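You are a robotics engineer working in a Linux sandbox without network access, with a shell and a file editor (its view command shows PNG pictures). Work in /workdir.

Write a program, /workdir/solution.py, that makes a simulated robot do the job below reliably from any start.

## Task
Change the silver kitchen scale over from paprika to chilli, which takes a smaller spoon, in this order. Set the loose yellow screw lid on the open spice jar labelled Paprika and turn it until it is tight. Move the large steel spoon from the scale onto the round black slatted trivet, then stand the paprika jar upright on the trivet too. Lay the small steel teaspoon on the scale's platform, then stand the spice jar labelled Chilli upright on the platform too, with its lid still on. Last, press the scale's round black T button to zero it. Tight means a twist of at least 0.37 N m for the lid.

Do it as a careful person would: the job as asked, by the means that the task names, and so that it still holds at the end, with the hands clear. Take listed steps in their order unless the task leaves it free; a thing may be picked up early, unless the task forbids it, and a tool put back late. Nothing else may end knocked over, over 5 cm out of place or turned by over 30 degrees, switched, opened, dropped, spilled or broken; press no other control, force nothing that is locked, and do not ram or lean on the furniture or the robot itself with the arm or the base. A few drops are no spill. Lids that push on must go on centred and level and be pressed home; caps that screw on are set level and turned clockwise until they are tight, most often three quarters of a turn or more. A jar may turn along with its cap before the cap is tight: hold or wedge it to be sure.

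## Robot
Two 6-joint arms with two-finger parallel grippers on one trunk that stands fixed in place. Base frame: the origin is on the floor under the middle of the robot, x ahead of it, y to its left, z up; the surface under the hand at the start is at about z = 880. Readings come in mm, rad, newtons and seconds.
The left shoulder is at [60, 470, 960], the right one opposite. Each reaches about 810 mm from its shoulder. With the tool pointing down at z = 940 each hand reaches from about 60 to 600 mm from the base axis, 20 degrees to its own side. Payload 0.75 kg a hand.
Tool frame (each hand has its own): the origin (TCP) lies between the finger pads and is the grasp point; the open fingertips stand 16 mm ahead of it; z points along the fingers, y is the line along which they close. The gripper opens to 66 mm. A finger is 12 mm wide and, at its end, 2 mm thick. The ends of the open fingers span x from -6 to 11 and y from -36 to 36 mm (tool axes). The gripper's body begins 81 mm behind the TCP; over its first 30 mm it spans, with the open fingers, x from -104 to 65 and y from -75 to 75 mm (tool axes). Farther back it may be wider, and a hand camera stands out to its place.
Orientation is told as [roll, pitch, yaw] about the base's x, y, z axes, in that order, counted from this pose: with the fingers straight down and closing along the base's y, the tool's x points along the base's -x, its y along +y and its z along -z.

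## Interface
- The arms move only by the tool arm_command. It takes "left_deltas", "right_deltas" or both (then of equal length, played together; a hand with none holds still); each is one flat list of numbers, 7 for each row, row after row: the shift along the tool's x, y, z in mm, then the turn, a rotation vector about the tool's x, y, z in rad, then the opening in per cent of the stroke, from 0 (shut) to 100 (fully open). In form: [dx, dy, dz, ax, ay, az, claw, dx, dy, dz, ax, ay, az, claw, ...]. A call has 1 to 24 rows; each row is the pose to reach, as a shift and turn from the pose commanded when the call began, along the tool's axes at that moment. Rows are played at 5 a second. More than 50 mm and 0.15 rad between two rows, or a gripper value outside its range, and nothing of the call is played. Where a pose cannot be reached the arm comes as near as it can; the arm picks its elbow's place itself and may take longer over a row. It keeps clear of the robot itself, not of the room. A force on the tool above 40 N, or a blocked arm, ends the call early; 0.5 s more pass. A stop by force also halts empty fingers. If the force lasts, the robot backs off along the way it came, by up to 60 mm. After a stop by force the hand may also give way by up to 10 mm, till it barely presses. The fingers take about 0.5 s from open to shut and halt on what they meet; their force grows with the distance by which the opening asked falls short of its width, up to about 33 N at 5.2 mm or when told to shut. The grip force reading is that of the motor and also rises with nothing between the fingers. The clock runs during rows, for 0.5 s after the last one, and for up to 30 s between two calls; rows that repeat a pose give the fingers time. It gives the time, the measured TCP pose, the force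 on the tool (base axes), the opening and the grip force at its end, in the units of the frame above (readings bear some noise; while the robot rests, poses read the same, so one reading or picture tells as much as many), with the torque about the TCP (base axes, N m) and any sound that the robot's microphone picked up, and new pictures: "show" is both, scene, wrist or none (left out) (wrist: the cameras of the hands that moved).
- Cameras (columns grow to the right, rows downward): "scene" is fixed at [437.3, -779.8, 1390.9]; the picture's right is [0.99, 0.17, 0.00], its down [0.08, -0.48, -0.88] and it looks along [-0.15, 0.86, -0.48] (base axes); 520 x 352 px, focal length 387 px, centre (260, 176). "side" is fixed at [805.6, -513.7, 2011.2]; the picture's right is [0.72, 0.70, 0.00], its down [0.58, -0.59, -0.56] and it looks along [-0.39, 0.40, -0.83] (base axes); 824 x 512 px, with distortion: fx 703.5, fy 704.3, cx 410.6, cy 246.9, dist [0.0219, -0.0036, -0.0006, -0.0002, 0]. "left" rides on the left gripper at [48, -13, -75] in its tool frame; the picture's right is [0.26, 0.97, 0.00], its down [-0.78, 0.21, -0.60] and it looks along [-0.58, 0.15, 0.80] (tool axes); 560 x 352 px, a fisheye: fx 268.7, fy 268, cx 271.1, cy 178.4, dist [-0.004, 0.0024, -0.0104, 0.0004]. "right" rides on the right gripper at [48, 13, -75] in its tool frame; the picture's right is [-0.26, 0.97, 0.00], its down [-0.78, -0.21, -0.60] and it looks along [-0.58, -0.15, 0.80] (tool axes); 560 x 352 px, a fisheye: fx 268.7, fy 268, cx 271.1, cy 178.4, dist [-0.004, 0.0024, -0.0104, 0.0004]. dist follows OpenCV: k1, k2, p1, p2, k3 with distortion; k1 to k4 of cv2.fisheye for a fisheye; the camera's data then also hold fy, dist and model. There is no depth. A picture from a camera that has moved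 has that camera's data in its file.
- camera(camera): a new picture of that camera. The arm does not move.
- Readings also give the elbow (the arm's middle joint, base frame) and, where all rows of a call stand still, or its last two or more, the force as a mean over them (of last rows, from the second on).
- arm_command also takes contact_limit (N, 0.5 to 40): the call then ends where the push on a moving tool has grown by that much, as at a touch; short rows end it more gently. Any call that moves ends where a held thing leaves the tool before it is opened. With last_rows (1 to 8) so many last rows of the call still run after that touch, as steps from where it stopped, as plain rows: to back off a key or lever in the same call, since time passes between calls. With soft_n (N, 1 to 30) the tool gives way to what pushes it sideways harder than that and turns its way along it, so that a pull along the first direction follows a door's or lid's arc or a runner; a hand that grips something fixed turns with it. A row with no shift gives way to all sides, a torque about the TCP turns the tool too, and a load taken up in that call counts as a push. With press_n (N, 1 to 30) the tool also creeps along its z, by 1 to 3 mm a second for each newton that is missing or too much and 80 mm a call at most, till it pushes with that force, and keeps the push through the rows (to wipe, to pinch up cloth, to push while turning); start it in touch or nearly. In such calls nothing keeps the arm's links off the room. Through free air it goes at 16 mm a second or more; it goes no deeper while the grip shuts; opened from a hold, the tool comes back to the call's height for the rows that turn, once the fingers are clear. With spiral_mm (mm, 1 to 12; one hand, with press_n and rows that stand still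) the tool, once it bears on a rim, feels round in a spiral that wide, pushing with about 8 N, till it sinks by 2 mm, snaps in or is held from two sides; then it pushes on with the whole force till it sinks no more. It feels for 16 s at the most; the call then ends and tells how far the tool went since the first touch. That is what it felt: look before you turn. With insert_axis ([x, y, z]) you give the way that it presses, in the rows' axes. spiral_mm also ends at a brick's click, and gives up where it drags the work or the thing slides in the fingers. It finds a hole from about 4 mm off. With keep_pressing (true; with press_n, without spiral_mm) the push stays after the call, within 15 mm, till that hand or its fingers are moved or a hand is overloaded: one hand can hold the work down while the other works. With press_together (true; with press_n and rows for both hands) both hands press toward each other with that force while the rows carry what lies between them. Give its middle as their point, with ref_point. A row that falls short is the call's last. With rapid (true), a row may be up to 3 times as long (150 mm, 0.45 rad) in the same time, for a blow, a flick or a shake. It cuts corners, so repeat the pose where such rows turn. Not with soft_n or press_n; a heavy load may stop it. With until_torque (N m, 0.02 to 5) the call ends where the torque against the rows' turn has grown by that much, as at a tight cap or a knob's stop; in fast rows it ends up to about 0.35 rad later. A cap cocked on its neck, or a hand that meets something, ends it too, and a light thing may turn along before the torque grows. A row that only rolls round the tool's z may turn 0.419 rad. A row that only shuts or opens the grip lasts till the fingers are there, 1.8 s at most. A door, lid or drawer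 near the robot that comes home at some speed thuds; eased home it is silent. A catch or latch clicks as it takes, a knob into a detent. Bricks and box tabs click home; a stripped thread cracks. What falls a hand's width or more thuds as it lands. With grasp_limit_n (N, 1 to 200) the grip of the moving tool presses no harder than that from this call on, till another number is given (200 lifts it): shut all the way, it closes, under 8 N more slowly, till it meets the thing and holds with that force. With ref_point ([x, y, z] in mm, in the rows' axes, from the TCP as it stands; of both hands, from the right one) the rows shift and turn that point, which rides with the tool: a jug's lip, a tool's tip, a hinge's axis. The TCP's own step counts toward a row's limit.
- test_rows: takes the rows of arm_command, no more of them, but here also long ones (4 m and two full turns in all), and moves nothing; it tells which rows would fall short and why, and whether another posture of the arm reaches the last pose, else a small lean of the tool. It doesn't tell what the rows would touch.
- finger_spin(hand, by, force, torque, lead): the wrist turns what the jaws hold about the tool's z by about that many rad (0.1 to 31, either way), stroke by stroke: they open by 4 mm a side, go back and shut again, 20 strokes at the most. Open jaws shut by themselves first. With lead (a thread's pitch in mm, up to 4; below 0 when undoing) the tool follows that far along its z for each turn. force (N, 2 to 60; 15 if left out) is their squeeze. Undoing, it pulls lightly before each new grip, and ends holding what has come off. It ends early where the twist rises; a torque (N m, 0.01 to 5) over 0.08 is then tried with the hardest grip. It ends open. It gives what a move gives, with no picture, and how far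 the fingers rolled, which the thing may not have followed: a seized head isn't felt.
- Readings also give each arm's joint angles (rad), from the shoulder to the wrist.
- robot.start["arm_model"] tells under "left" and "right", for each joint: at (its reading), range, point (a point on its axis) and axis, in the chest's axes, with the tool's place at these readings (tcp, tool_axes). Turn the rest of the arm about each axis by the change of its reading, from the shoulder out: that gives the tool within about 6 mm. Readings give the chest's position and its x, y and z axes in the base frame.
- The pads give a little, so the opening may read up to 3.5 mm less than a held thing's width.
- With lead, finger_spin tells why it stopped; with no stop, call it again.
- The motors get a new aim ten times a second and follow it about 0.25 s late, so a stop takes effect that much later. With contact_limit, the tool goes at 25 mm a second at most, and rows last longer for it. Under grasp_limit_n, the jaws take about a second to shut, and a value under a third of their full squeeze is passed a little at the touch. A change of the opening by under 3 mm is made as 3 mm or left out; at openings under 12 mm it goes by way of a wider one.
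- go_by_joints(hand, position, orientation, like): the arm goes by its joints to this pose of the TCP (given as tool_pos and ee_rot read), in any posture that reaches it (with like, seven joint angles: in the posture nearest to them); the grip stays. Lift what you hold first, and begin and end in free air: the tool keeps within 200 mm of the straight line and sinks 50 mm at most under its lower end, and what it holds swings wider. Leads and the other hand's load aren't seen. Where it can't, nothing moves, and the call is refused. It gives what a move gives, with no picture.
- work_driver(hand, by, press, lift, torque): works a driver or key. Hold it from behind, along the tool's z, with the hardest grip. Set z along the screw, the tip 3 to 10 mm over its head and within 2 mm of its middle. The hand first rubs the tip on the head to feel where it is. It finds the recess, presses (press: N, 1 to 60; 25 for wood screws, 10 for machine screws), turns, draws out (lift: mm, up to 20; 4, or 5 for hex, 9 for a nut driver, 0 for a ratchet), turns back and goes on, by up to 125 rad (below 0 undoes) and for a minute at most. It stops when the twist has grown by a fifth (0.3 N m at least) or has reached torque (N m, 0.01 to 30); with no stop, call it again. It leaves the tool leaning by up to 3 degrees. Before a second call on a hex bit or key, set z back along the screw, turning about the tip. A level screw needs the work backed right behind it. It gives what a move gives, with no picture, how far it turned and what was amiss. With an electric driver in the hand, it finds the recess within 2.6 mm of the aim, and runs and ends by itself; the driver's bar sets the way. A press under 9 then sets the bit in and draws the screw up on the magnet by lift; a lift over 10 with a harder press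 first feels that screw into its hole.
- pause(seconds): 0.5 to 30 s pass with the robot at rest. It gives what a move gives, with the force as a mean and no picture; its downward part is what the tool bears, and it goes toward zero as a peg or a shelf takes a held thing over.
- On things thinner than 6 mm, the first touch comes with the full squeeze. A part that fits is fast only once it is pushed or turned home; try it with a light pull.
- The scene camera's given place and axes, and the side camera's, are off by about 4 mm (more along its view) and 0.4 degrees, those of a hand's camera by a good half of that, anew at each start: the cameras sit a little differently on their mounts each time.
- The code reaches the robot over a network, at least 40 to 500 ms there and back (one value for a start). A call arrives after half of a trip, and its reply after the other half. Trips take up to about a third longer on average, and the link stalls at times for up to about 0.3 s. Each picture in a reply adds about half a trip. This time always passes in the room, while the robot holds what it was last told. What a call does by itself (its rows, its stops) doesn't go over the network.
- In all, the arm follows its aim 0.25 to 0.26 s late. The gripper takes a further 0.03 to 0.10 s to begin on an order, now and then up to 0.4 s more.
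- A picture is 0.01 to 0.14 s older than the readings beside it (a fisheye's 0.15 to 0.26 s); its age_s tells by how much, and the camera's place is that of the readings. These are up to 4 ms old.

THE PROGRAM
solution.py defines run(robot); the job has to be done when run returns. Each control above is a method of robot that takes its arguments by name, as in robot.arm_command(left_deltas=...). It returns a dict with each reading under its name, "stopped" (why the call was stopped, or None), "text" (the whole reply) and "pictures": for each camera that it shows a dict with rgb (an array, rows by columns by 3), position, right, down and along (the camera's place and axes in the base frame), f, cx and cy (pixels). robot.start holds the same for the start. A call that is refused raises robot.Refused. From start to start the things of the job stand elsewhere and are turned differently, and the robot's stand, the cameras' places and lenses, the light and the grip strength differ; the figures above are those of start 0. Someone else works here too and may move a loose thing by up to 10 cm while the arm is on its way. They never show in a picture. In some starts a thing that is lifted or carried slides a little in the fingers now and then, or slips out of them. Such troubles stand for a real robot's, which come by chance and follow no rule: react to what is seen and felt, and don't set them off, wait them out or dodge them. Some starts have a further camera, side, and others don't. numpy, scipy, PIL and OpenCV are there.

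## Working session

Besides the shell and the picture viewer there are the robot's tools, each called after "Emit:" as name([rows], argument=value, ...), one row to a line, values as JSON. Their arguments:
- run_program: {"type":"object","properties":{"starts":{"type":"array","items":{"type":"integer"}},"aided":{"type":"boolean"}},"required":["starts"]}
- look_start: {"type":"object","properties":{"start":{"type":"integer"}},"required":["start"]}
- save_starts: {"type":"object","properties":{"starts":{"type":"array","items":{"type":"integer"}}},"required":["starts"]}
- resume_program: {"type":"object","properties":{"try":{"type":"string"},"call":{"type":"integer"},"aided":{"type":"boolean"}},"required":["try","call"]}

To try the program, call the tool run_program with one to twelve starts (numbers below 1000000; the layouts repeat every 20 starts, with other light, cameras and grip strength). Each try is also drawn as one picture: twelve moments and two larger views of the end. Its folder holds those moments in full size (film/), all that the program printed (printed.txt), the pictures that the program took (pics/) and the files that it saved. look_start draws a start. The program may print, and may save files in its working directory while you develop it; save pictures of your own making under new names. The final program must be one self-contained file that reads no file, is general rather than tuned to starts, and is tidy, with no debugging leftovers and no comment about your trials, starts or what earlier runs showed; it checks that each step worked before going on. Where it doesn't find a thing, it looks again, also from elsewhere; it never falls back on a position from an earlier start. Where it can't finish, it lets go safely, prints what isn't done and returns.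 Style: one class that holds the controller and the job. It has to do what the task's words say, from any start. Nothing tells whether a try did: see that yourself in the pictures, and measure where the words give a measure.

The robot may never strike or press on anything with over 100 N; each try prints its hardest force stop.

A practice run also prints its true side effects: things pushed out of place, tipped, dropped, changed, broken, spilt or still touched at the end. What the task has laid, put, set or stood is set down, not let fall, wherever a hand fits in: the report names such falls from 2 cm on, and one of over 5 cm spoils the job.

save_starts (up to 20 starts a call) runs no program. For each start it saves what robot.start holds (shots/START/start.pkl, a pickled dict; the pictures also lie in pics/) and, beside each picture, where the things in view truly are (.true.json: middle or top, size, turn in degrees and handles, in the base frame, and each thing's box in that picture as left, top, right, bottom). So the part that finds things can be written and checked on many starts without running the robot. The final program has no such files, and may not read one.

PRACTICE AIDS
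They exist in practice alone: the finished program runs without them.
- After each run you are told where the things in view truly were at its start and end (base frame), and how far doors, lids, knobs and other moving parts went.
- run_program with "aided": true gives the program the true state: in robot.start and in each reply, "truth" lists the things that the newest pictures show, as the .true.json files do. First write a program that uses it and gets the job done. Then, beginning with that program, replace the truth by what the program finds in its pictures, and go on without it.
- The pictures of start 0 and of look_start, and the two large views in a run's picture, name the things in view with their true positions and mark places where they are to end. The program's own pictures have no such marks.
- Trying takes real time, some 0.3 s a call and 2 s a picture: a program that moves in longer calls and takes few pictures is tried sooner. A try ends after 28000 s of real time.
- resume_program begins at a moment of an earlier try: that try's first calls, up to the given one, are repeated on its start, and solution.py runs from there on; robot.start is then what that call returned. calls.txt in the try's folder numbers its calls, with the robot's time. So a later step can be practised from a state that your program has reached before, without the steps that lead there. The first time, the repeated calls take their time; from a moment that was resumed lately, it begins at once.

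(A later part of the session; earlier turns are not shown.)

View /workdir/runs/012_start164/film.png

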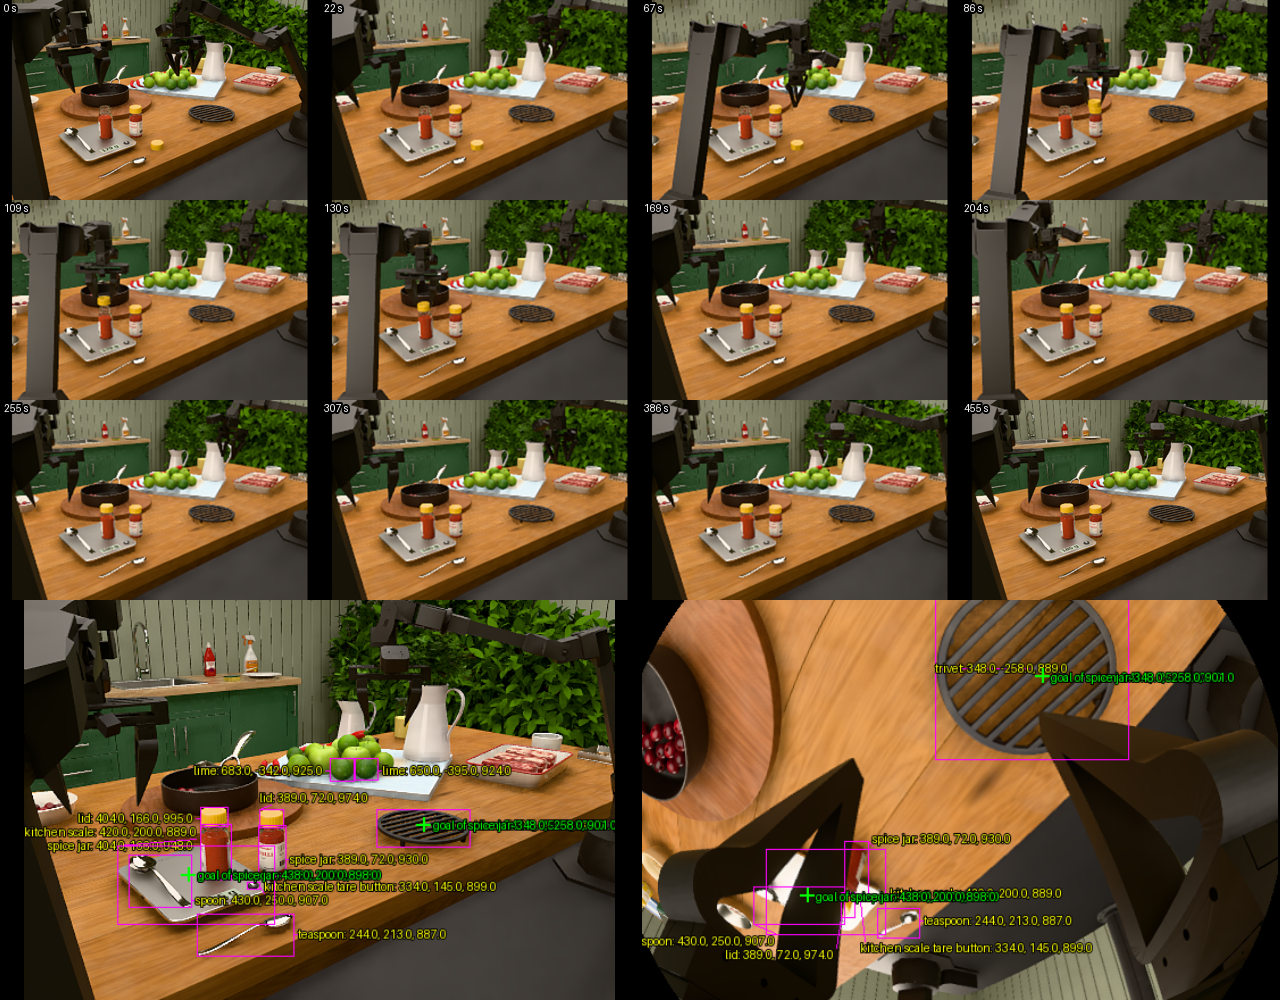

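```bash
cd /workdir && ls && wc -l src/*.py && cat src/a_geom.py
```

```text
base_exp.py
build.sh
dev.py
dv.py
e3.py
e4.py
e5.py
e6.py
ed.py
exp1.py
exp2.py
full.py
lib.py
mont.py
ms.py
old
pics
reg.py
rep.py
runs
sheet.py
shots
solution.py
src
start0
summ.py
t1.py
t10.py
t11.py
t12.py
t13.py
t14.py
t15.py
t16.py
t2.py
t20.py
t21.py
t22.py
t23.py
t24.py
t25.py
t26.py
t27.py
t28.py
t29.py
t3.py
t30.py
t31.py
t32.py
t33.py
t34.py
t35.py
t36.py
t37.py
t4.py
t5.py
t6.py
t7.py
t8.py
t9.py
tmp
vs.py
  395 src/a_geom.py
  364 src/a_see.py
  133 src/a_things.py
  244 src/b_ctrl.py
  273 src/c_world.py
  232 src/d_job.py
   60 src/z_dev.py
 1701 total
import math
from types import SimpleNamespace

import cv2
import numpy as np
from scipy.linalg import block_diag
from scipy.ndimage import maximum_filter1d
from scipy.spatial.transform import Rotation

HANDS = ("left", "right")
JOINTS = [0, 1, 3, 4, 5, 6]             # the readings carry a dummy third joint
UP = np.array([0.0, 0.0, 1.0])
DOWN = np.diag([-1.0, 1.0, -1.0])       # tool axes with the fingers straight down
TABLE = 880.0
DEG = math.pi / 180
REACH = 592.0                           # from the shoulder to the wrist, short of a straight elbow
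TRAVEL = TABLE + 155                    # at this height an empty hand passes over everything

# Sizes of the things, in mm.
LID_RADIUS, LID_HEIGHT = 19.5, 18.0
JAR_RADIUS, NECK_RADIUS, JAR_HEIGHT, SPICE_LEVEL, CLOSED_HEIGHT = 21.5, 16.6, 100.0, 62.0, 103.0
SEATED_HEIGHT = 106.5                   # with the lid set on but not yet screwed down
TEASPOON = 0.74                         # its size, as a share of the large spoon's
SCALE_HALF, SCALE_TOP = np.array([110.0, 85.0]), TABLE + 18
BUTTON = (-86.0, -55.0, 3.0)            # in the scale's axes, as is the platform
PLATFORM, PLATFORM_HALF = (18.0, 0.0), np.array([70.0, 73.0])
TRIVET_RADIUS, TRIVET_TOP, SLAT_PITCH = 90.0, TABLE + 18, 20.0

# Twists on the lid, in N m: what to aim for, and the least that is tight for sure, the wrist's friction allowed for.
FIRM_TWIST, LEAST_TWIST = 0.62, 0.5

# Torques of the shoulder and the elbow, in N m, at which they slip against their friction: rising, sinking.
SLIP_UP, SLIP_DOWN = np.array([-3.2, -1.9]), np.array([2.0, 1.8])

# The map of the counter's wood grain: corner, cell size and cell counts.
MAP_CORNER = np.array([170.0, -520.0])
MAP_CELL = 1.25
MAP_SHAPE = (380, 900)

# The visible edges of an open finger, in tool axes.
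FINGER_CORNERS = np.array([[12.3, 42.0, -4.3], [8.0, 33.0, 16.0], [-2.0, 33.0, 16.0], [-12.3, 35.8, -14.3]])
# Corners of a finger as the hand's camera sees it, with y counted from its pad.
FINGER_HULL = np.array([[8, 0, 17], [-2, 0, 17], [-36, 8, -81], [0, 45, -81], [25, 28, -56], [13, 10, -4.0]])

# Spread of an arm's calibration: joint zeros, sag of shoulder, elbow and wrist,
# shift and turn of the hand, height of the base; then of one pose about it.
CALIBRATION_SPREAD = np.r_[[2.5 * DEG] * 6, [0.7 * DEG] * 3, [0.7] * 3, [0.3 * DEG] * 3, 3.0]
POSE_SPREAD = np.r_[[1.0] * 3, [0.25 * DEG] * 3]


# ---------------------------------------------------------------- geometry

def turn(vector):
    """Rotation matrix of a rotation vector."""
    return cv2.Rodrigues(np.asarray(vector, float))[0]


def turn_vector(matrix):
    return Rotation.from_matrix(matrix).as_rotvec()


def nearest_rotation(matrix):
    u, _, v = np.linalg.svd(np.asarray(matrix, float))
    return u @ v


def unit(vector):
    return vector / np.linalg.norm(vector, axis=-1, keepdims=True)


def wrap(angle, period=2 * math.pi):
    return (angle + period / 2) % period - period / 2


def heading(angle):
    return np.stack([np.cos(angle), np.sin(angle), np.zeros_like(angle, float)], -1)


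def bearing(vector):
    return np.arctan2(vector[..., 1], vector[..., 0])


def at_height(point, z):
    return np.array([point[0], point[1], z], float)


def apart(a, b):
    """Distance between two points as seen from above."""
    return math.hypot(a[0] - b[0], a[1] - b[1])


def tool_axes(stance):
    """Tool axes for stances (x, y, z, yaw, lean): the fingers lean from straight down toward the heading yaw."""
    ahead, aside, lean = heading(stance[..., 3]), heading(stance[..., 3] + math.pi / 2), stance[..., 4:]
    return np.stack([-ahead * np.cos(lean) - UP * np.sin(lean), aside, ahead * np.sin(lean) - UP * np.cos(lean)], -1)


def shifted(stance, shift):
    return stance + np.r_[shift, 0, 0]


def between(stances, stride):
    """Stances along straight legs through the given ones, at most `stride` mm and 0.1 rad apart."""
    legs = []
    for a, b in zip(stances, stances[1:]):
        count = math.ceil(max(np.linalg.norm(b[:3] - a[:3]) / stride, np.linalg.norm(b[3:] - a[3:]) / 0.1, 1))
        legs.append(np.linspace(a, b, count + 1)[1:])
    return np.vstack(legs)


def angle_about(axis, a, b):
    cross = (axis[0] * (a[1] * b[2] - a[2] * b[1]) + axis[1] * (a[2] * b[0] - a[0] * b[2])
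             + axis[2] * (a[0] * b[1] - a[1] * b[0]))
    return math.atan2(cross, a @ b - (a @ axis) * (b @ axis))


# -------------------------------------------------------------- kinematics

def make_arm(start, hand):
    model = start["arm_model"][hand]
    chest, origin = np.array(start["chest axes"], float).T, np.array(start["chest position"], float)
    picture = start["pictures"][hand]
    axes = Rotation.from_euler("xyz", start[hand + "_ee_rot"]).as_matrix() @ DOWN
    camera = nearest_rotation(np.array([picture[k] for k in ("right", "down", "along")]).T)
    return SimpleNamespace(
        hand=hand, at=np.array(model["at"])[JOINTS], range=np.array(model["range"])[JOINTS],
        point=np.array(model["point"])[JOINTS] @ chest.T + origin,
        axis=unit(np.array(model["axis"])[JOINTS] @ chest.T),
        tcp=chest @ model["tcp"] + origin, axes=nearest_rotation(chest @ np.array(model["tool_axes"]).T),
        camera_place=axes.T @ (picture["position"] - np.array(start[hand + "_tool_pos"])),
        camera_axes=axes.T @ camera, calibration=np.zeros(len(CALIBRATION_SPREAD)),
        residue=np.zeros(6), claw=100.0, held=None, load=None, aim=None, ways=np.zeros(6), adrift=True,
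        twist=0.0, parked=False, steadying=False)


def chain(arm, q):
    """Nominal tool place and axes at the joint angles q, and each joint's point and axis."""
    rotation, shift, points, axes = np.eye(3), np.zeros(3), [], []
    for point, axis, angle in zip(arm.point, arm.axis, q - arm.at):
        points.append(rotation @ point + shift)
        axes.append(rotation @ axis)
        rotation = rotation @ turn(axis * angle)
        shift = points[-1] - rotation @ point
    return rotation @ arm.tcp + shift, rotation @ arm.axes, np.array(points), np.array(axes)


def unchain(arm, place, axes, near, margin=0.0):
    """Nominal joint angles nearest to `near` for a tool pose, or None if there are none."""
    whole, axis = axes @ arm.axes.T, arm.axis
    upper, fore = arm.point[2] - arm.point[1], arm.point[4] - arm.point[2]
    wrist = place + whole @ (arm.point[4] - arm.tcp) - arm.point[1]
    lengths = np.linalg.norm(upper), np.linalg.norm(fore)
    if np.linalg.norm(wrist) > sum(lengths) - 0.5 - 100 * margin:
        return None
    waist = angle_about(axis[0], upper + fore, wrist)
    bend = angle_about(axis[2], upper, fore)
    cosine = (wrist @ wrist - upper @ upper - fore @ fore) / (2 * lengths[0] * lengths[1])
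    elbow = math.copysign(math.acos(max(cosine, -1)), bend) - bend
    shoulder = angle_about(axis[1], upper + turn(axis[2] * elbow) @ fore, turn(-axis[0] * waist) @ wrist)
    rest = (turn(axis[0] * waist) @ turn(axis[1] * shoulder) @ turn(axis[2] * elbow)).T @ whole
    found = []
    for sign in (1, -1):
        pitch = sign * math.acos(np.clip(axis[3] @ rest @ axis[5], -1, 1)) - angle_about(axis[4], axis[3], axis[5])
        roll = angle_about(axis[3], turn(axis[4] * pitch) @ axis[5], rest @ axis[5])
        spin = angle_about(axis[5], axis[4], (turn(axis[3] * roll) @ turn(axis[4] * pitch)).T @ rest @ axis[4])
        q = wrap(arm.at + [waist, shoulder, elbow, roll, pitch, spin])
        if np.all(q > arm.range[:, 0] + margin) and np.all(q < arm.range[:, 1] - margin):
            found.append(q)
    return min(found, key=lambda q: np.abs(q - near)[:5].sum(), default=None)


def dead_band(arm, q):
    """Middle and half width of the band in which the command may lead each joint without moving it."""
    place, _, points, _ = chain(arm, q)
    lever = apart((points[2] + points[4] + place) / 3, points[1])
    return (np.array([0, 0.275 - 0.00315 * lever, 0.2, 0, 0, 0]) * DEG,
            np.array([0.07, 0.55 + 0.00085 * lever, 0.27, 0.05, 0.17, 0.22]) * DEG)


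def calibrated(arm, q):
    """True tool pose at the joint readings q, and how it changes with the calibration."""
    x = arm.calibration
    place, _, points, axes = chain(arm, q)
    load = np.zeros((6, 3))
    for column, (joint, middle, span) in enumerate(((1, (points[2] + points[4] + place) / 3, 400.0),
                                                    (2, (points[4] + place) / 2, 300.0), (4, place, 400.0))):
        load[joint, column] = -np.cross(axes[joint], middle - points[joint])[2] / span
    place, tool, points, axes = chain(arm, q + x[:6] + load @ x[6:9])
    joints = np.vstack([np.cross(axes, place - points).T, axes.T])
    slope = np.hstack([joints, joints @ load, block_diag(tool, tool), np.r_[UP, 0, 0, 0][:, None]])
    return place + tool @ x[9:12] + UP * x[15], tool @ turn(x[12:15]), slope


def true_pose(arm, q, residue=None):
    place, axes, _ = calibrated(arm, q)
    residue = arm.residue if residue is None else residue
    return place + residue[:3], turn(residue[3:]) @ axes


def joints_for(arm, place, axes, near):
    """Joint readings close to `near` at which the tool truly has this pose, or None."""
    q = near
    for _ in range(4):
        nominal, true = chain(arm, q), true_pose(arm, q)
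        q = unchain(arm, place - true[0] + nominal[0], nominal[1] @ true[1].T @ axes, q)
        if q is None:
            break
    return q


# ----------------------------------------------------------------- cameras

def make_view(picture, arm, q, gap):
    return SimpleNamespace(
        gap=gap,
        rgb=picture["rgb"], focal=np.array([picture["f"], picture.get("fy", picture["f"])]),
        centre=np.array([picture["cx"], picture["cy"]]), lens=[float(k) for k in picture["dist"]],
        arm=arm, q=q, residue=np.zeros(6), place=None, axes=None, tool=None)


def pose_view(view):
    """Place a view's camera by its arm's calibration and the view's own residue."""
    view.tool = place, axes = true_pose(view.arm, view.q, view.residue)
    view.place, view.axes = place + axes @ view.arm.camera_place, axes @ view.arm.camera_axes


def lens_factor(view, angle):
    k, square = view.lens, angle * angle
    return 1 + square * (k[0] + square * (k[1] + square * (k[2] + square * k[3])))


def project(view, points):
    """Pixels at which the fisheye shows these points."""
    local = (points - view.place) @ view.axes
    radius = np.hypot(local[..., 0], local[..., 1]) + 1e-9
    angle = np.minimum(np.arctan2(radius, local[..., 2]), 1.4)
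    return local[..., :2] * (angle * lens_factor(view, angle) / radius)[..., None] * view.focal + view.centre


def on_plane(view, z):
    """For each pixel, where it looks at the plane at height z."""
    flat = (np.indices(view.rgb.shape[:2])[::-1].transpose(1, 2, 0) - view.centre) / view.focal
    angle = radius = np.linalg.norm(flat, axis=-1, keepdims=True) + 1e-9
    for _ in range(2):
        angle = radius / lens_factor(view, angle)
    ways = np.concatenate([flat * np.sin(angle) / radius, np.cos(angle)], -1) @ view.axes.T
    return view.place + ways * (z - view.place[2]) / np.minimum(ways[..., 2:], -0.01)


def sample(image, pixels, outside=0, smooth=cv2.INTER_LINEAR):
    return cv2.remap(image, pixels.astype(np.float32), None, smooth, borderValue=[outside] * 4)


def plane_grid(corner, shape, cell, z):
    x, y = (corner[k] + cell * np.arange(shape[k]) for k in (0, 1))
    return np.stack(np.broadcast_arrays(x[:, None], y[None, :], float(z)), -1)


def blur(image, sigma):
    return cv2.GaussianBlur(image, (0, 0), sigma)


def masked_blur(image, mask, sigma):
    return blur(image * mask, sigma) / (blur(mask, sigma) + 1e-4)


def shrink(mask, size):
    return cv2.erode(mask.astype(np.uint8), np.ones((size, size)), borderValue=0) > 0


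def grow(mask, size):
    return cv2.dilate(mask.astype(np.uint8), np.ones((size, size))) > 0


def read_colours(view):
    """Log brightness, and the two log colour ratios taken relative to the counter's wood."""
    log = np.log(blur(view.rgb.astype(np.float32), 0.7) + 4)
    red, warm, light = log[..., 0] - log[..., 1], log[..., 1] - log[..., 2], log[..., 1]
    likely = (red > 0.15) & (red < 0.7) & (warm > 0.3) & (warm < 1.5) & (log[..., 0] > 4.2)
    usual = [np.median(c[likely]) for c in (red, warm, light)] if likely.sum() > 500 else [0.4, 0.8, 4.9]
    view.red, view.warm, view.light, view.usual = red - usual[0], warm - usual[1], light - usual[2], usual
    wood = (abs(view.red) < 0.12) & (abs(view.warm) < 0.3) & (abs(view.light) < 0.55)
    view.wood = cv2.morphologyEx(wood.astype(np.uint8), cv2.MORPH_CLOSE, np.ones((3, 3))) > 0


# ----------------------------------------------------------- the grain map

def grain_of(view):
    """A view's wood grain laid out on the map's cells, with a weight for each cell."""
    grid = plane_grid(MAP_CORNER, MAP_SHAPE, MAP_CELL, TABLE)
    pixels = project(view, grid)
    pixel_size = ((grid - view.place) ** 2).sum(-1) / max(view.place[2] - TABLE, 1) / view.focal[0]
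    mask = ((sample(shrink(view.wood, 5).astype(np.float32), pixels) > 0.99) & (pixel_size < 3.2)).astype(np.float32)
    light = np.log(view.rgb[..., :2].astype(np.float32).sum(-1) + 10)
    flat = np.where(pixel_size < 0.7, sample(blur(light, 1.0), pixels), sample(light, pixels, smooth=cv2.INTER_CUBIC))
    band = masked_blur(flat, mask, 0.9) - masked_blur(flat, mask, 3.5)
    band = np.clip(band / np.sqrt(masked_blur(band * band, mask, 8) + 1e-5), -2.5, 2.5) * mask
    return band, (mask / np.maximum(pixel_size, 1.0) ** 3).astype(np.float32)


def match_grain(first, second, reach, step, half=15):
    """Points of one grain picture and where the other shows them, within `reach` cells."""
    size = 2 * half + 1
    cover = [cv2.blur((weight > 0).astype(np.float32), (size, size)) for _, weight in (first, second)]
    padded, pairs = np.pad(second[0], reach + half), []
    for i in range(half, MAP_SHAPE[0] - half, step):
        for j in range(half, MAP_SHAPE[1] - half, step):
            if cover[0][i, j] < 0.6 or cover[1][i, j] < 0.5:
                continue
            patch = first[0][i - half:i + half + 1, j - half:j + half + 1]
            window = padded[i:i + size + 2 * reach, j:j + size + 2 * reach]
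            score = cv2.matchTemplate(window, patch, cv2.TM_CCORR) / ((patch * patch).sum() + 1e-3)
            a, b = np.unravel_index(score.argmax(), score.shape)
            if min(a, b) < 1 or max(a, b) >= 2 * reach or score[a, b] < 0.35:
                continue
            s = score[a - 1:a + 2, b - 1:b + 2]
            mixed = (s[2, 2] + s[0, 0] - s[0, 2] - s[2, 0]) / 4
            curve = -np.array([[s[2, 1] + s[0, 1] - 2 * s[1, 1], mixed], [mixed, s[1, 2] + s[1, 0] - 2 * s[1, 1]]])
            if np.linalg.det(curve) > 1e-5:
                fine = np.clip(np.linalg.solve(curve, [s[2, 1] - s[0, 1], s[1, 2] - s[1, 0]]) / 2, -1, 1)
                pairs.append([[i, j], [i + a - reach + fine[0], j + b - reach + fine[1]]])
    flat = np.reshape(pairs, (-1, 2, 2)) * MAP_CELL + MAP_CORNER
    points = np.concatenate([flat, np.full((len(flat), 2, 1), TABLE)], -1)
    return points[:, 0], points[:, 1]


def sight_lines(view, points):
    return unit((points - view.place) @ view.axes)


def on_counter(view, lines):
    """Where sight lines meet the counter, and how that changes with the tool's pose."""
    ways = lines @ view.axes.T
    points = view.place + ways * ((TABLE - view.place[2]) / ways[:, 2])[:, None]
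    slide = np.eye(3)[:2] - (ways[:, :2] / ways[:, 2:])[:, :, None] * UP
    return points[:, :2], np.concatenate([slide, np.cross((points - view.tool[0])[:, None], slide)], -1)


# ------------------------------------------------------------ fitting outlines

def find_steps(image, pixels, normals, reach):
    """Along each normal, the offset and size of the image's steepest fall within `reach` pixels."""
    offsets = np.arange(-reach - 1, reach + 1.01, 0.5)
    profile = sample(image, pixels[:, None] + normals[:, None] * offsets[:, None], np.nan)
    fall = np.nan_to_num(profile[:, :-2] - profile[:, 2:])
    best = fall[:, 1:-1].argmax(1) + 1
    before, peak, after = (fall[np.arange(len(fall)), best + k] for k in (-1, 0, 1))
    fine = np.clip((before - after) / np.minimum(before - 2 * peak + after, -1e-6) / 2, -0.5, 0.5)
    size = np.where((peak >= before) & (peak >= after), peak, 0)
    return offsets[best + 1] + 0.5 * fine, np.where(np.isnan(profile).any(1), -1, size)


def fit_outline(outline, guess, spread, images, reaches, least_step):
    """Fit the parameters of an outline to the edges in some pictures.

    outline(parameters) gives, for each picture, the outline's pixels and pixels just outside
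    them; the pictures are brighter inside. Gives the parameters and the share of points that fit.
    """
    guess, spread = np.array(guess, float), np.array(spread, float)
    x = guess.copy()
    for reach in reaches:
        drawn = outline(x)
        normals = [unit(outside - pixels) for pixels, outside in drawn]
        found = [find_steps(image, pixels, n, reach) for image, (pixels, _), n in zip(images, drawn, normals)]
        miss, step = (np.concatenate(part) for part in zip(*found))
        slope = np.array([np.concatenate([((moved[0] - base[0]) * n).sum(1)
                                          for moved, base, n in zip(outline(x + nudge), drawn, normals)])
                          for nudge in np.diag(spread * 0.01)]).T * 100
        change = np.zeros(len(x))
        for tolerance in (max(reach / 2, 0.7), max(reach / 4, 0.7), max(reach / 8, 0.7)):
            weight = (step > least_step) / (1 + ((miss - slope @ change) / tolerance) ** 2) ** 2 / tolerance ** 2
            change = np.linalg.solve(slope.T @ (slope * weight[:, None]) + np.eye(len(x)),
                                     slope.T @ (miss * weight) + (guess - x) / spread)
        x = x + change * spread
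    fitting = (step > least_step) & (abs(miss - slope @ change) < 1.2)
    return x, float(fitting.sum() / max((step >= 0).sum(), 0.7 * len(step)))


def fit_mount(views):
    """The hand camera's place on the tool, from the open fingers' edges in its pictures."""
    probe = SimpleNamespace(**vars(views[0]))
    probe.axes, along = probe.arm.camera_axes, np.linspace(0.15, 0.85, 14)[:, None]

    def outline(place):
        probe.place, pixels, outside = place, [], []
        for side in (1, -1):
            corners = project(probe, FINGER_CORNERS * [1, side, 1])
            for first, second in zip(corners, corners[1:]):
                normal = unit(second - first)[::-1] * [1, -1]
                pixels.append(first + along * (second - first))
                outside.append(pixels[-1] + normal * np.sign(normal @ (first - corners.mean(0))))
        return [(np.vstack(pixels), np.vstack(outside))]

    image = np.median([np.sqrt(blur(view.rgb[..., 0].astype(np.float32), 0.5)) for view in views], axis=0)
    return fit_outline(outline, probe.arm.camera_place, [2.5] * 3, [-image], (14, 10, 6, 3, 2, 2), 0.5)
```

```bash
cd /workdir && cat src/a_see.py
```

```text
# ------------------------------------------------------------ finding things

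def ramp(values, low, high):
    return np.clip((values - low) / (high - low), 0, 1).astype(np.float32)


def opened(image, size):
    return cv2.morphologyEx(image, cv2.MORPH_OPEN, cv2.getStructuringElement(cv2.MORPH_ELLIPSE, (size, size)))


def read_materials(view):
    """How much each pixel looks like the yellow lids, spice, steel, the trivet, or any sharp detail."""
    colour = 1 + view.warm / view.usual[1]
    lit = ramp(view.light, -2.4, -1.9)
    yellow = ramp(0.25 * np.clip(view.warm, 0, 1) - view.red, 0.04, 0.27) * ramp(view.light, -1.1, -0.7)
    view.yellow = opened(np.minimum(yellow, ramp(colour, 0.28, 0.6)), 5)
    view.spice = ramp(view.red, 0.15, 0.4) * ramp(view.light + view.red, -1.3, -0.9)
    view.grey = ramp(colour, 0.8, 0.3) * ramp(-view.red, 0.05, 0.2) * lit
    view.black = ramp(-view.red, 0.03, 0.22) * ramp(-view.light, -0.15, 0.25)
    slopes = [cv2.Sobel(c, cv2.CV_32F, k, 1 - k) / 8 for c in (view.light, view.red) for k in (0, 1)]
    view.detail = np.sqrt(sum(s * s for s in slopes))
    view.fine = view.light - blur(view.light, 1.5)
    view.counter = view.wood.astype(np.float32)


def hand_shadow(view, load=None):
    """Mark the pixels that are clear of the fingers, of what they hold, and of the lens's rim."""
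    rows, columns = np.indices(view.rgb.shape[:2])
    clear = (np.hypot(columns - view.centre[0], rows - view.centre[1]) < 1.03 * view.focal[0]).astype(np.uint8)
    place, axes = view.tool
    for side in (1, -1):
        corners = (FINGER_HULL + [0, view.gap / 2, 0]) * [1, side, 1]
        edge = np.concatenate([np.linspace(a, b, 8) for a, b in zip(corners, np.roll(corners, 1, 0))])
        cv2.fillConvexPoly(clear, cv2.convexHull(project(view, place + edge @ axes.T).astype(np.int32)), 0)
    if load is not None:
        cv2.fillConvexPoly(clear, cv2.convexHull(project(view, place + load @ axes.T).astype(np.int32)), 0)
    view.clear = shrink(clear, 5).astype(np.float32)


def sweep(views, material, z, cell=2.5, around=None, reach=150.0):
    """A material laid out on the plane at height z: its mean over the views, their weight, and the grid."""
    corner, span = MAP_CORNER - 20, np.array(MAP_SHAPE) * MAP_CELL
    if around is not None:
        corner, span = around[:2] - reach, np.full(2, 2 * reach)
    grid = plane_grid(corner, (span / cell).astype(int), cell, z)
    total = weight = np.zeros(grid.shape[:2], np.float32)
    for view in views:
        pixels = project(view, grid)
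        pixel_size = ((grid - view.place) ** 2).sum(-1) / max(view.place[2] - z, 1) / view.focal[0]
        own = sample(view.clear, pixels) * ramp(-pixel_size, -5.0, -3.5) / np.maximum(pixel_size, 1.2) ** 2
        total, weight = total + own * sample(getattr(view, material), pixels), weight + own
    return (total / (weight + 1e-6)).astype(np.float32), weight.astype(np.float32), grid


def contrast(image, seen, inside, outside):
    """The mean of an image under one stencil less its mean under another, at every place."""
    means = []
    for stencil, unseen in ((inside, 0.0), (outside, 0.3)):
        stencil = (stencil / stencil.sum()).astype(np.float32)
        total, cover = (cv2.filter2D(layer, -1, stencil, borderType=cv2.BORDER_CONSTANT) for layer in (image * seen, seen))
        lack = np.maximum(0.65 - cover, 0)
        means.append((total + unseen * lack) / (cover + lack))
    return means[0] - means[1]


def best_places(views, material, z, stencils, reach, yaws=(0.0,), count=3, cell=2.5, around=None, allowed=None):
    """Poses (score, place, yaw) at which a flat shape stands out best in a material.

    stencils(u, v) tells for points in the shape's own axes whether they are in it, and just around it.
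    """
    image, weight, grid = sweep(views, material, z, cell, around, 125.0 + reach)
    seen = weight > 0.02
    x, y = (np.indices((2 * int(reach / cell) + 1,) * 2) - int(reach / cell)) * cell
    scores = np.array([contrast(image, seen.astype(np.float32), *stencils(x * math.cos(yaw) + y * math.sin(yaw),
                                                                           y * math.cos(yaw) - x * math.sin(yaw)))
                       for yaw in yaws])
    if allowed is not None:
        scores[:, ~allowed(grid)] = -1
    found = []
    for _ in range(count):
        k, i, j = np.unravel_index(scores.argmax(), scores.shape)
        found.append((float(scores[k, i, j]), grid[i, j].copy(), yaws[k]))
        scores[:, np.linalg.norm(grid - grid[i, j], axis=-1) < max(15, reach / 5)] = -1
    return found


def disc_stencils(radius, clear, rim):
    return lambda u, v: (np.hypot(u, v) < radius, (np.hypot(u, v) > clear) & (np.hypot(u, v) < rim))


def masked(view, image):
    return np.where(view.clear.T > 0, image.T, np.nan).T.astype(np.float32, order="C")


def cylinder_outline(view, place, radius, low, high, ends=(True, True), count=12):
    """Pixels on an upright cylinder's silhouette, and pixels just outside it."""
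    place = at_height(place, 0)
    toward, tangent = bearing(view.place - place), math.acos(min(radius / (apart(view.place, place) + 1e-6), 1))
    along = np.linspace(0.05, 0.95, count)
    parts = [(toward + side * tangent + 0 * along, low + along * (high - low)) for side in (1, -1)]
    if ends[0]:
        parts.append((toward + tangent * (2 * along - 1), low + 0 * along))
    if ends[1]:
        parts += [(toward + side * (tangent + along * (math.pi - tangent)), high + 0 * along) for side in (1, -1)]
    angle, z = np.hstack(parts)
    ways = np.c_[np.cos(angle), np.sin(angle), 0 * angle]
    points = place + radius * ways + z[:, None] * UP
    pixels, ahead = project(view, points), project(view, points + ways)
    run = np.vstack([np.gradient(part, axis=0) for part in np.split(pixels, len(parts))]) + 1e-6
    normal = unit(run)[:, ::-1] * [1, -1]
    return pixels, pixels + normal * np.sign(((ahead - pixels) * normal).sum(1) + 1e-9)[:, None]


def facing(views, place, most=4):
    """The nearest views that show a place."""
    shown = [v for v in views if sample(v.clear, project(v, place[None, None]))[0, 0] > 0.5]
    return sorted(shown, key=lambda view: np.linalg.norm(view.place - place))[:most]


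def narrowing(views, place, slack):
    """Search reaches in pixels, from `slack` mm in the nearest view down to the finest."""
    zoom = max(view.focal[0] / np.linalg.norm(view.place - place) for view in views)
    return [max(round(slack * zoom * share), 2) for share in (1, 0.6, 0.3, 0.15, 0)]


def fit_lid(views, place):
    """The middle of the top of a lid near this place, and how well the silhouette fits."""
    views, top = facing(views, place), place[2]
    if not views:
        return place, 0.0
    x, share = fit_outline(lambda x: [cylinder_outline(v, x, LID_RADIUS + x[2], top - LID_HEIGHT + 0.5, top - 0.7, (top > TABLE + 50, True)) for v in views],
                           [place[0], place[1], 0], [5, 5, 0.3], [masked(v, v.yellow) for v in views], narrowing(views, place, 9), 0.12)
    return at_height(x, top), share


def gauge_lid(view, foot):
    """The foot, height included, of a lid that is between the fingers, and how well the silhouette fits."""
    view = SimpleNamespace(**vars(view))
    hand_shadow(view)
    return fit_outline(lambda x: [cylinder_outline(view, x, LID_RADIUS - 0.3, x[2] + 0.8, x[2] + LID_HEIGHT - 1, count=16)],
                       foot, [6, 6, 6], [masked(view, view.yellow)], (22, 14, 8, 4, 2, 2), 0.12)


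def find_lids(views, level, height, around, allowed):
    """Things (fit, foot, 0) of this height that stand at this level and end in a yellow lid."""
    found, top = [], level + height
    for score, place, _ in best_places(views, "yellow", top - 2, disc_stencils(17, 27, 38), 40, around=around, allowed=allowed):
        if score > 0.2:
            place, share = fit_lid(views, at_height(place, top))
            found.append((share, at_height(place, level), 0.0))
    return [lid for lid in found if lid[0] > 0.55]


def edge_strength(view, foot, shifts, *cylinder):
    """For each shift of a cylinder, by how much the colour changes more across its silhouette than just outside."""
    (pixels, outside), *moved = (cylinder_outline(view, foot + nudge, *cylinder) for nudge in np.eye(4, 3, -1))
    points = pixels + np.tensordot(shifts, [part[0] - pixels for part in moved[:2]], 1)
    colour = masked(view, np.dstack([view.light, view.red, view.warm / 2]))
    changes = [np.sqrt(np.linalg.norm(sample(colour, points + (out + 1) * (outside - pixels), np.nan)
                                      - sample(colour, points + (out - 1) * (outside - pixels), np.nan), axis=-1)) for out in (0, 4.5)]
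    return np.minimum(changes[0], 0.8) - np.minimum(changes[1], 0.8)


def fit_open_jar(views, foot):
    """The foot of the open jar near this place, and how well the silhouettes of its body and neck fit."""
    views, z = facing(views, foot + SPICE_LEVEL * UP), foot[2]
    if not views:
        return foot, 0.0
    for step in (1.2, 0.25):
        shifts, fits = (np.indices((21, 21)).reshape(2, -1).T - 10) * step, 1.0
        for cylinder in ((JAR_RADIUS - 0.2, z + 12, z + 72, (False, False), 20), (NECK_RADIUS, z + 90, z + JAR_HEIGHT - 1, (False, True), 10)):
            edges = np.hstack([edge_strength(view, foot, shifts, *cylinder) for view in views])
            fits = fits * np.sqrt(np.maximum(np.nansum(edges, 1) / np.maximum(np.isfinite(edges).sum(1), 0.6 * edges.shape[1]), 0.001))
        foot = foot + np.r_[shifts[fits.argmax()], 0]
    return foot, fits.max()


def find_open_jars(views, level, height, around, allowed):
    """Open jars (fit, foot, 0) of this height that stand at this level."""
    found = []
    for score, place, _ in best_places(views, "spice", level + SPICE_LEVEL, disc_stencils(15, 34, 44), 45, around=around, allowed=allowed):
        if score > 0.25:
            foot, fit = fit_open_jar(views, at_height(place, level))
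            if not np.nanmean(np.r_[0, mean_at(views, "yellow", ring(foot + height * UP, 10, 12)[None])[0]]) > 0.5:
                found.append((fit, foot, 0.0))
    return [jar for jar in found if jar[0] > 0.21]


def in_axes(place, yaw, u, v, z=0.0):
    """Points given along and across a thing's heading, and above its place."""
    u, v, z = (np.asarray(part, float)[..., None] for part in (u, v, z))
    return place + u * heading(yaw) + v * heading(yaw + math.pi / 2) + z * UP


def mean_at(views, material, points):
    """The mean of a material at rows of points, over the views that show them; not a number where none does."""
    total = weight = np.zeros(points.shape[:-1])
    for view in views:
        pixels = project(view, points)
        own = (sample(view.clear, pixels) > 0.9) / np.linalg.norm(points - view.place, axis=-1) ** 3
        total, weight = total + own * sample(getattr(view, material), pixels), weight + own
    return np.where(weight > 0, total / (weight + 1e-15), np.nan)


def rim_outline(view, points, ahead):
    """Pixels of an edge's points and pixels just outside; `ahead` lie along the edge, anticlockwise from above."""
    pixels = project(view, points)
    return pixels, pixels + unit(project(view, ahead) - pixels)[:, ::-1] * [-1, 1]


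def ring(place, radius, count=40, turned=0.0):
    angle = np.arange(count) * 2 * math.pi / count + turned
    return in_axes(place, 0.0, radius * np.cos(angle), radius * np.sin(angle))


def fit_disc(views, image_of, place, radius, slack):
    """The middle of a flat round thing near this place, and how well its edge fits."""
    views = facing(views, place)
    if not views:
        return place, 0.0

    def outline(x):
        middle = at_height(x, place[2])
        return [rim_outline(view, ring(middle, radius + x[2]), ring(middle, radius + x[2], turned=0.02)) for view in views]

    x, share = fit_outline(outline, [place[0], place[1], 0], [5, 5, 0.5], [masked(view, image_of(view)) for view in views],
                           narrowing(views, place, slack), 0.12)
    return at_height(x, place[2]), share


def fit_scale(views, place, yaw):
    """The scale near this pose: how well its edges fit, the middle of its top, and its heading."""
    views = sorted(views, key=lambda view: np.linalg.norm(view.place - place))[:6]
    along = np.linspace(-1, 1, 14)
    (long, wide), one = SCALE_HALF, np.ones(14)
    u = np.r_[along * (long - 22), long * one, -along * (long - 22), -long * one]
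    v = np.r_[-wide * one, along * (wide - 22), wide * one, -along * (wide - 22)]
    du, dv = np.repeat([1, 0, -1, 0], 14), np.repeat([0, 1, 0, -1], 14)

    def outline(x):
        middle = at_height(x, SCALE_TOP - 1)
        return [rim_outline(view, in_axes(middle, x[2], u, v), in_axes(middle, x[2], u + du, v + dv)) for view in views]

    x, share = fit_outline(outline, [place[0], place[1], yaw], [6, 6, 0.08], [masked(v, v.grey) for v in views],
                           narrowing(views, place, 8), 0.15)
    return share, at_height(x, SCALE_TOP), x[2]


def button_mark(view, place):
    """From 0 to 1, how clearly a view shows a dark button at this place."""
    inside, outside = mean_at([view], "light", np.array([ring(place, 5.5, 12), ring(place, 12.5, 12)]))
    return float(np.nan_to_num(ramp(np.sort(outside)[2] - np.median(inside), 0.05, 0.3)))


def shows_zero(view, scale):
    """Whether the display has ink in its middle only, as for "0 g"; a weight on the platform fills its width."""
    along, across = np.meshgrid(BUTTON[0] + np.arange(-6.0, 9.0), np.r_[-24:-17, 18:25, -14:-4, 5:15])
    ink = np.ptp(mean_at([view], "light", in_axes(scale.place, scale.yaw, along, across)), axis=1)
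    return bool(ink[:14].mean() < 0.45 * ink[14:].mean())


def find_counter_edge(views):
    """A point on the counter's front edge, and the heading from there into the counter."""
    edges = [(x, yaw) for x in np.arange(150.0, 340.0, 2.0) for yaw in np.arange(-8, 9) * DEG]
    along = np.linspace(-250, 300, 40)
    inside, outside = (mean_at(views, "counter", np.array([in_axes(np.array([x, 0, TABLE]), yaw, u, along) for x, yaw in edges]))
                       for u in (3.0, -3.0))
    x, yaw = edges[np.nan_to_num(inside - outside).sum(1).argmax()]
    return np.array([x, 0, TABLE]), yaw


def find_scale(views):
    """Scales (fit, middle of the top, heading away from the end with the button)."""
    def stencils(u, v):
        beyond = np.maximum(abs(u) - SCALE_HALF[0], abs(v) - SCALE_HALF[1])
        return (beyond < -4) & (beyond > -30), (beyond > 8) & (beyond < 25)

    score, place, yaw = best_places(views, "grey", SCALE_TOP, stencils, 175, np.arange(-18, 18) * 5 * DEG, 1, 5.0)[0]
    share, place, yaw = fit_scale(views, place, yaw)
    marks = [sum(button_mark(view, in_axes(place, end, *BUTTON)) for view in views) for end in (yaw, yaw + math.pi)]
    return [(share, place, wrap(yaw + math.pi * np.argmax(marks)))] if score > 0.6 and share > 0.5 else []


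def find_trivet(views, around=None):
    """Trivets (fit, middle of the top, heading of the slats)."""
    def stencils(u, v):
        radius = np.hypot(u, v)
        return abs(radius - TRIVET_RADIUS + 3) < 3.5, abs(radius - TRIVET_RADIUS - 14) < 6

    score, place, _ = best_places(views, "black", TRIVET_TOP - 2, stencils, 112, count=1, around=around)[0]
    place, share = fit_disc(views, lambda view: view.black, place, TRIVET_RADIUS - 0.5, 5)
    yaws, along = np.arange(-90, 90) * DEG, np.linspace(-45, 45, 16)
    across = np.arange(-3, 3.1, 0.5) * SLAT_PITCH
    u, v = (part.ravel() for part in np.meshgrid(along, across))
    black = mean_at(facing(views, place), "black", np.array([in_axes(place, yaw, u, v) for yaw in yaws]))
    stripes = np.nan_to_num(black - 0.4) @ np.cos(2 * math.pi * v / SLAT_PITCH) / len(v)
    return [(share, at_height(place, TRIVET_TOP), yaws[stripes.argmax()])] if score > 0.2 and share > 0.45 and stripes.max() > 0.1 else []


def spoon_shape(u):
    """Half width and height of the large spoon at distances u from its middle toward the bowl."""
    handle = np.interp(u, [-94.5, -92, -84, -55, 0, 30, 34], [0, 3.5, 5.6, 5.2, 2.8, 2.5, 0], 0, 0)
    bowl = 19.3 * np.maximum(1 - ((u - 62) / 32.5) ** 2, 0) ** 0.7
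    return np.maximum(handle, bowl), np.interp(u, [-94.5, -26, 10, 30, 94.5], [2, 9, 14, 14, 12])


def read_steel(view, counter, scale, trivet, others):
    """A copy of a view with what shows of a spoon: its lack of colour on the counter, its gleam on the
    trivet, its edges on the scale. The other things, and what lies beyond the counter, count as hidden."""
    view, high, low = SimpleNamespace(**vars(view)), on_plane(view, SCALE_TOP), on_plane(view, TABLE)
    off_scale, off_foot = beside(high, scale), beside(low, scale)
    on_trivet = np.minimum(beside(high, trivet), beside(low, trivet)) < 3
    edges = blur(cv2.dilate(ramp(abs(view.fine), 0.015, 0.06), np.ones((3, 3))), 0.7)
    plain = ramp(-view.red, 0.04, 0.25) * np.where(on_trivet, ramp(view.light, 0.1, 0.4), 1)
    view.steel = np.where(off_scale < -6, edges, plain).astype(np.float32)
    view.clear = view.clear * ((off_scale < -6) | (np.minimum(off_scale, off_foot) > 4)) * (beside(low, counter) < -3)
    for thing in others:
        pixels = project(view, in_axes(thing.place, thing.yaw, *thing.skin.T))
        cv2.fillConvexPoly(view.clear, cv2.convexHull(pixels.astype(np.int32)), 0)
    return view


def spoon_fit(views, size, places, yaws):
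    """For each pose, how much more steel there is on a spoon's outline than beside it: in the bowl, in the handle."""
    u = np.r_[np.linspace(-88, 24, 18), 62 + 31 * np.sin(np.linspace(-1.1, 1.5, 10))]
    u, side, bowl = np.r_[u, u], np.repeat([-1, 1], len(u)), np.r_[u, u] > 30
    half, height = spoon_shape(u)
    steel = []
    for out in (-2.2, -0.8, 4.0, 7.0):
        along = size * u + out * bowl * (u - 62) / 32
        across = side * (size * half + out * np.where(bowl, half / 19.5, 1))
        steel.append(mean_at(views, "steel", in_axes(places[:, None], yaws[:, None], along, across, size * height)))
    rise = (steel[0] + steel[1] - steel[2] - steel[3]) / 2
    return [np.maximum(np.nansum(rise[:, part], 1) / np.maximum(np.isfinite(rise[:, part]).sum(1), least * part.sum()), 0.01)
            for part, least in ((bowl, 0.6), (~bowl, 0.4))]


def fit_spoon(views, size, place, yaw, whole=True):
    """The spoon (fit, middle, heading) near this pose; if not by the whole of it, then only across its handle."""
    for step in (1.0, 0.5, 0.2):
        du, dv, dyaw = (np.indices((9, 5, 5)).reshape(3, -1) - [[4], [2], [2]]) * step * np.array([[3.0 * whole], [2.2], [2.2 * DEG]])
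        places, yaws = in_axes(place, yaw, du, dv), yaw + dyaw
        bowl, handle = spoon_fit(views, size, places, yaws)
        fits = np.sqrt(bowl * handle) if whole else handle
        place, yaw = places[fits.argmax()], yaws[fits.argmax()]
    return fits.max(), place, wrap(yaw)


def find_spoons(views, level, size, around, allowed):
    """Spoons (fit, middle, heading to the bowl) of this size that lie at this level."""
    def stencils(u, v):
        half = size * spoon_shape(u / size)[0]
        inside = abs(v) < half
        off = cv2.distanceTransform((~inside).astype(np.uint8), cv2.DIST_L2, 3) * 2.5
        return inside / (half + 4), (off > 5) & (off < 14)

    found = []
    for _, place, yaw in best_places(views, "steel", level + 10 * size, stencils, 95 * size + 14,
                                     np.arange(-30, 30) * 6 * DEG, around=around, allowed=allowed):
        near = facing(views, in_axes(place, yaw, 20 * size, 0), 5) or views
        found.append(fit_spoon(near, size, at_height(place, level), yaw))
    return [spoon for spoon in found if spoon[0] > 0.25]
```

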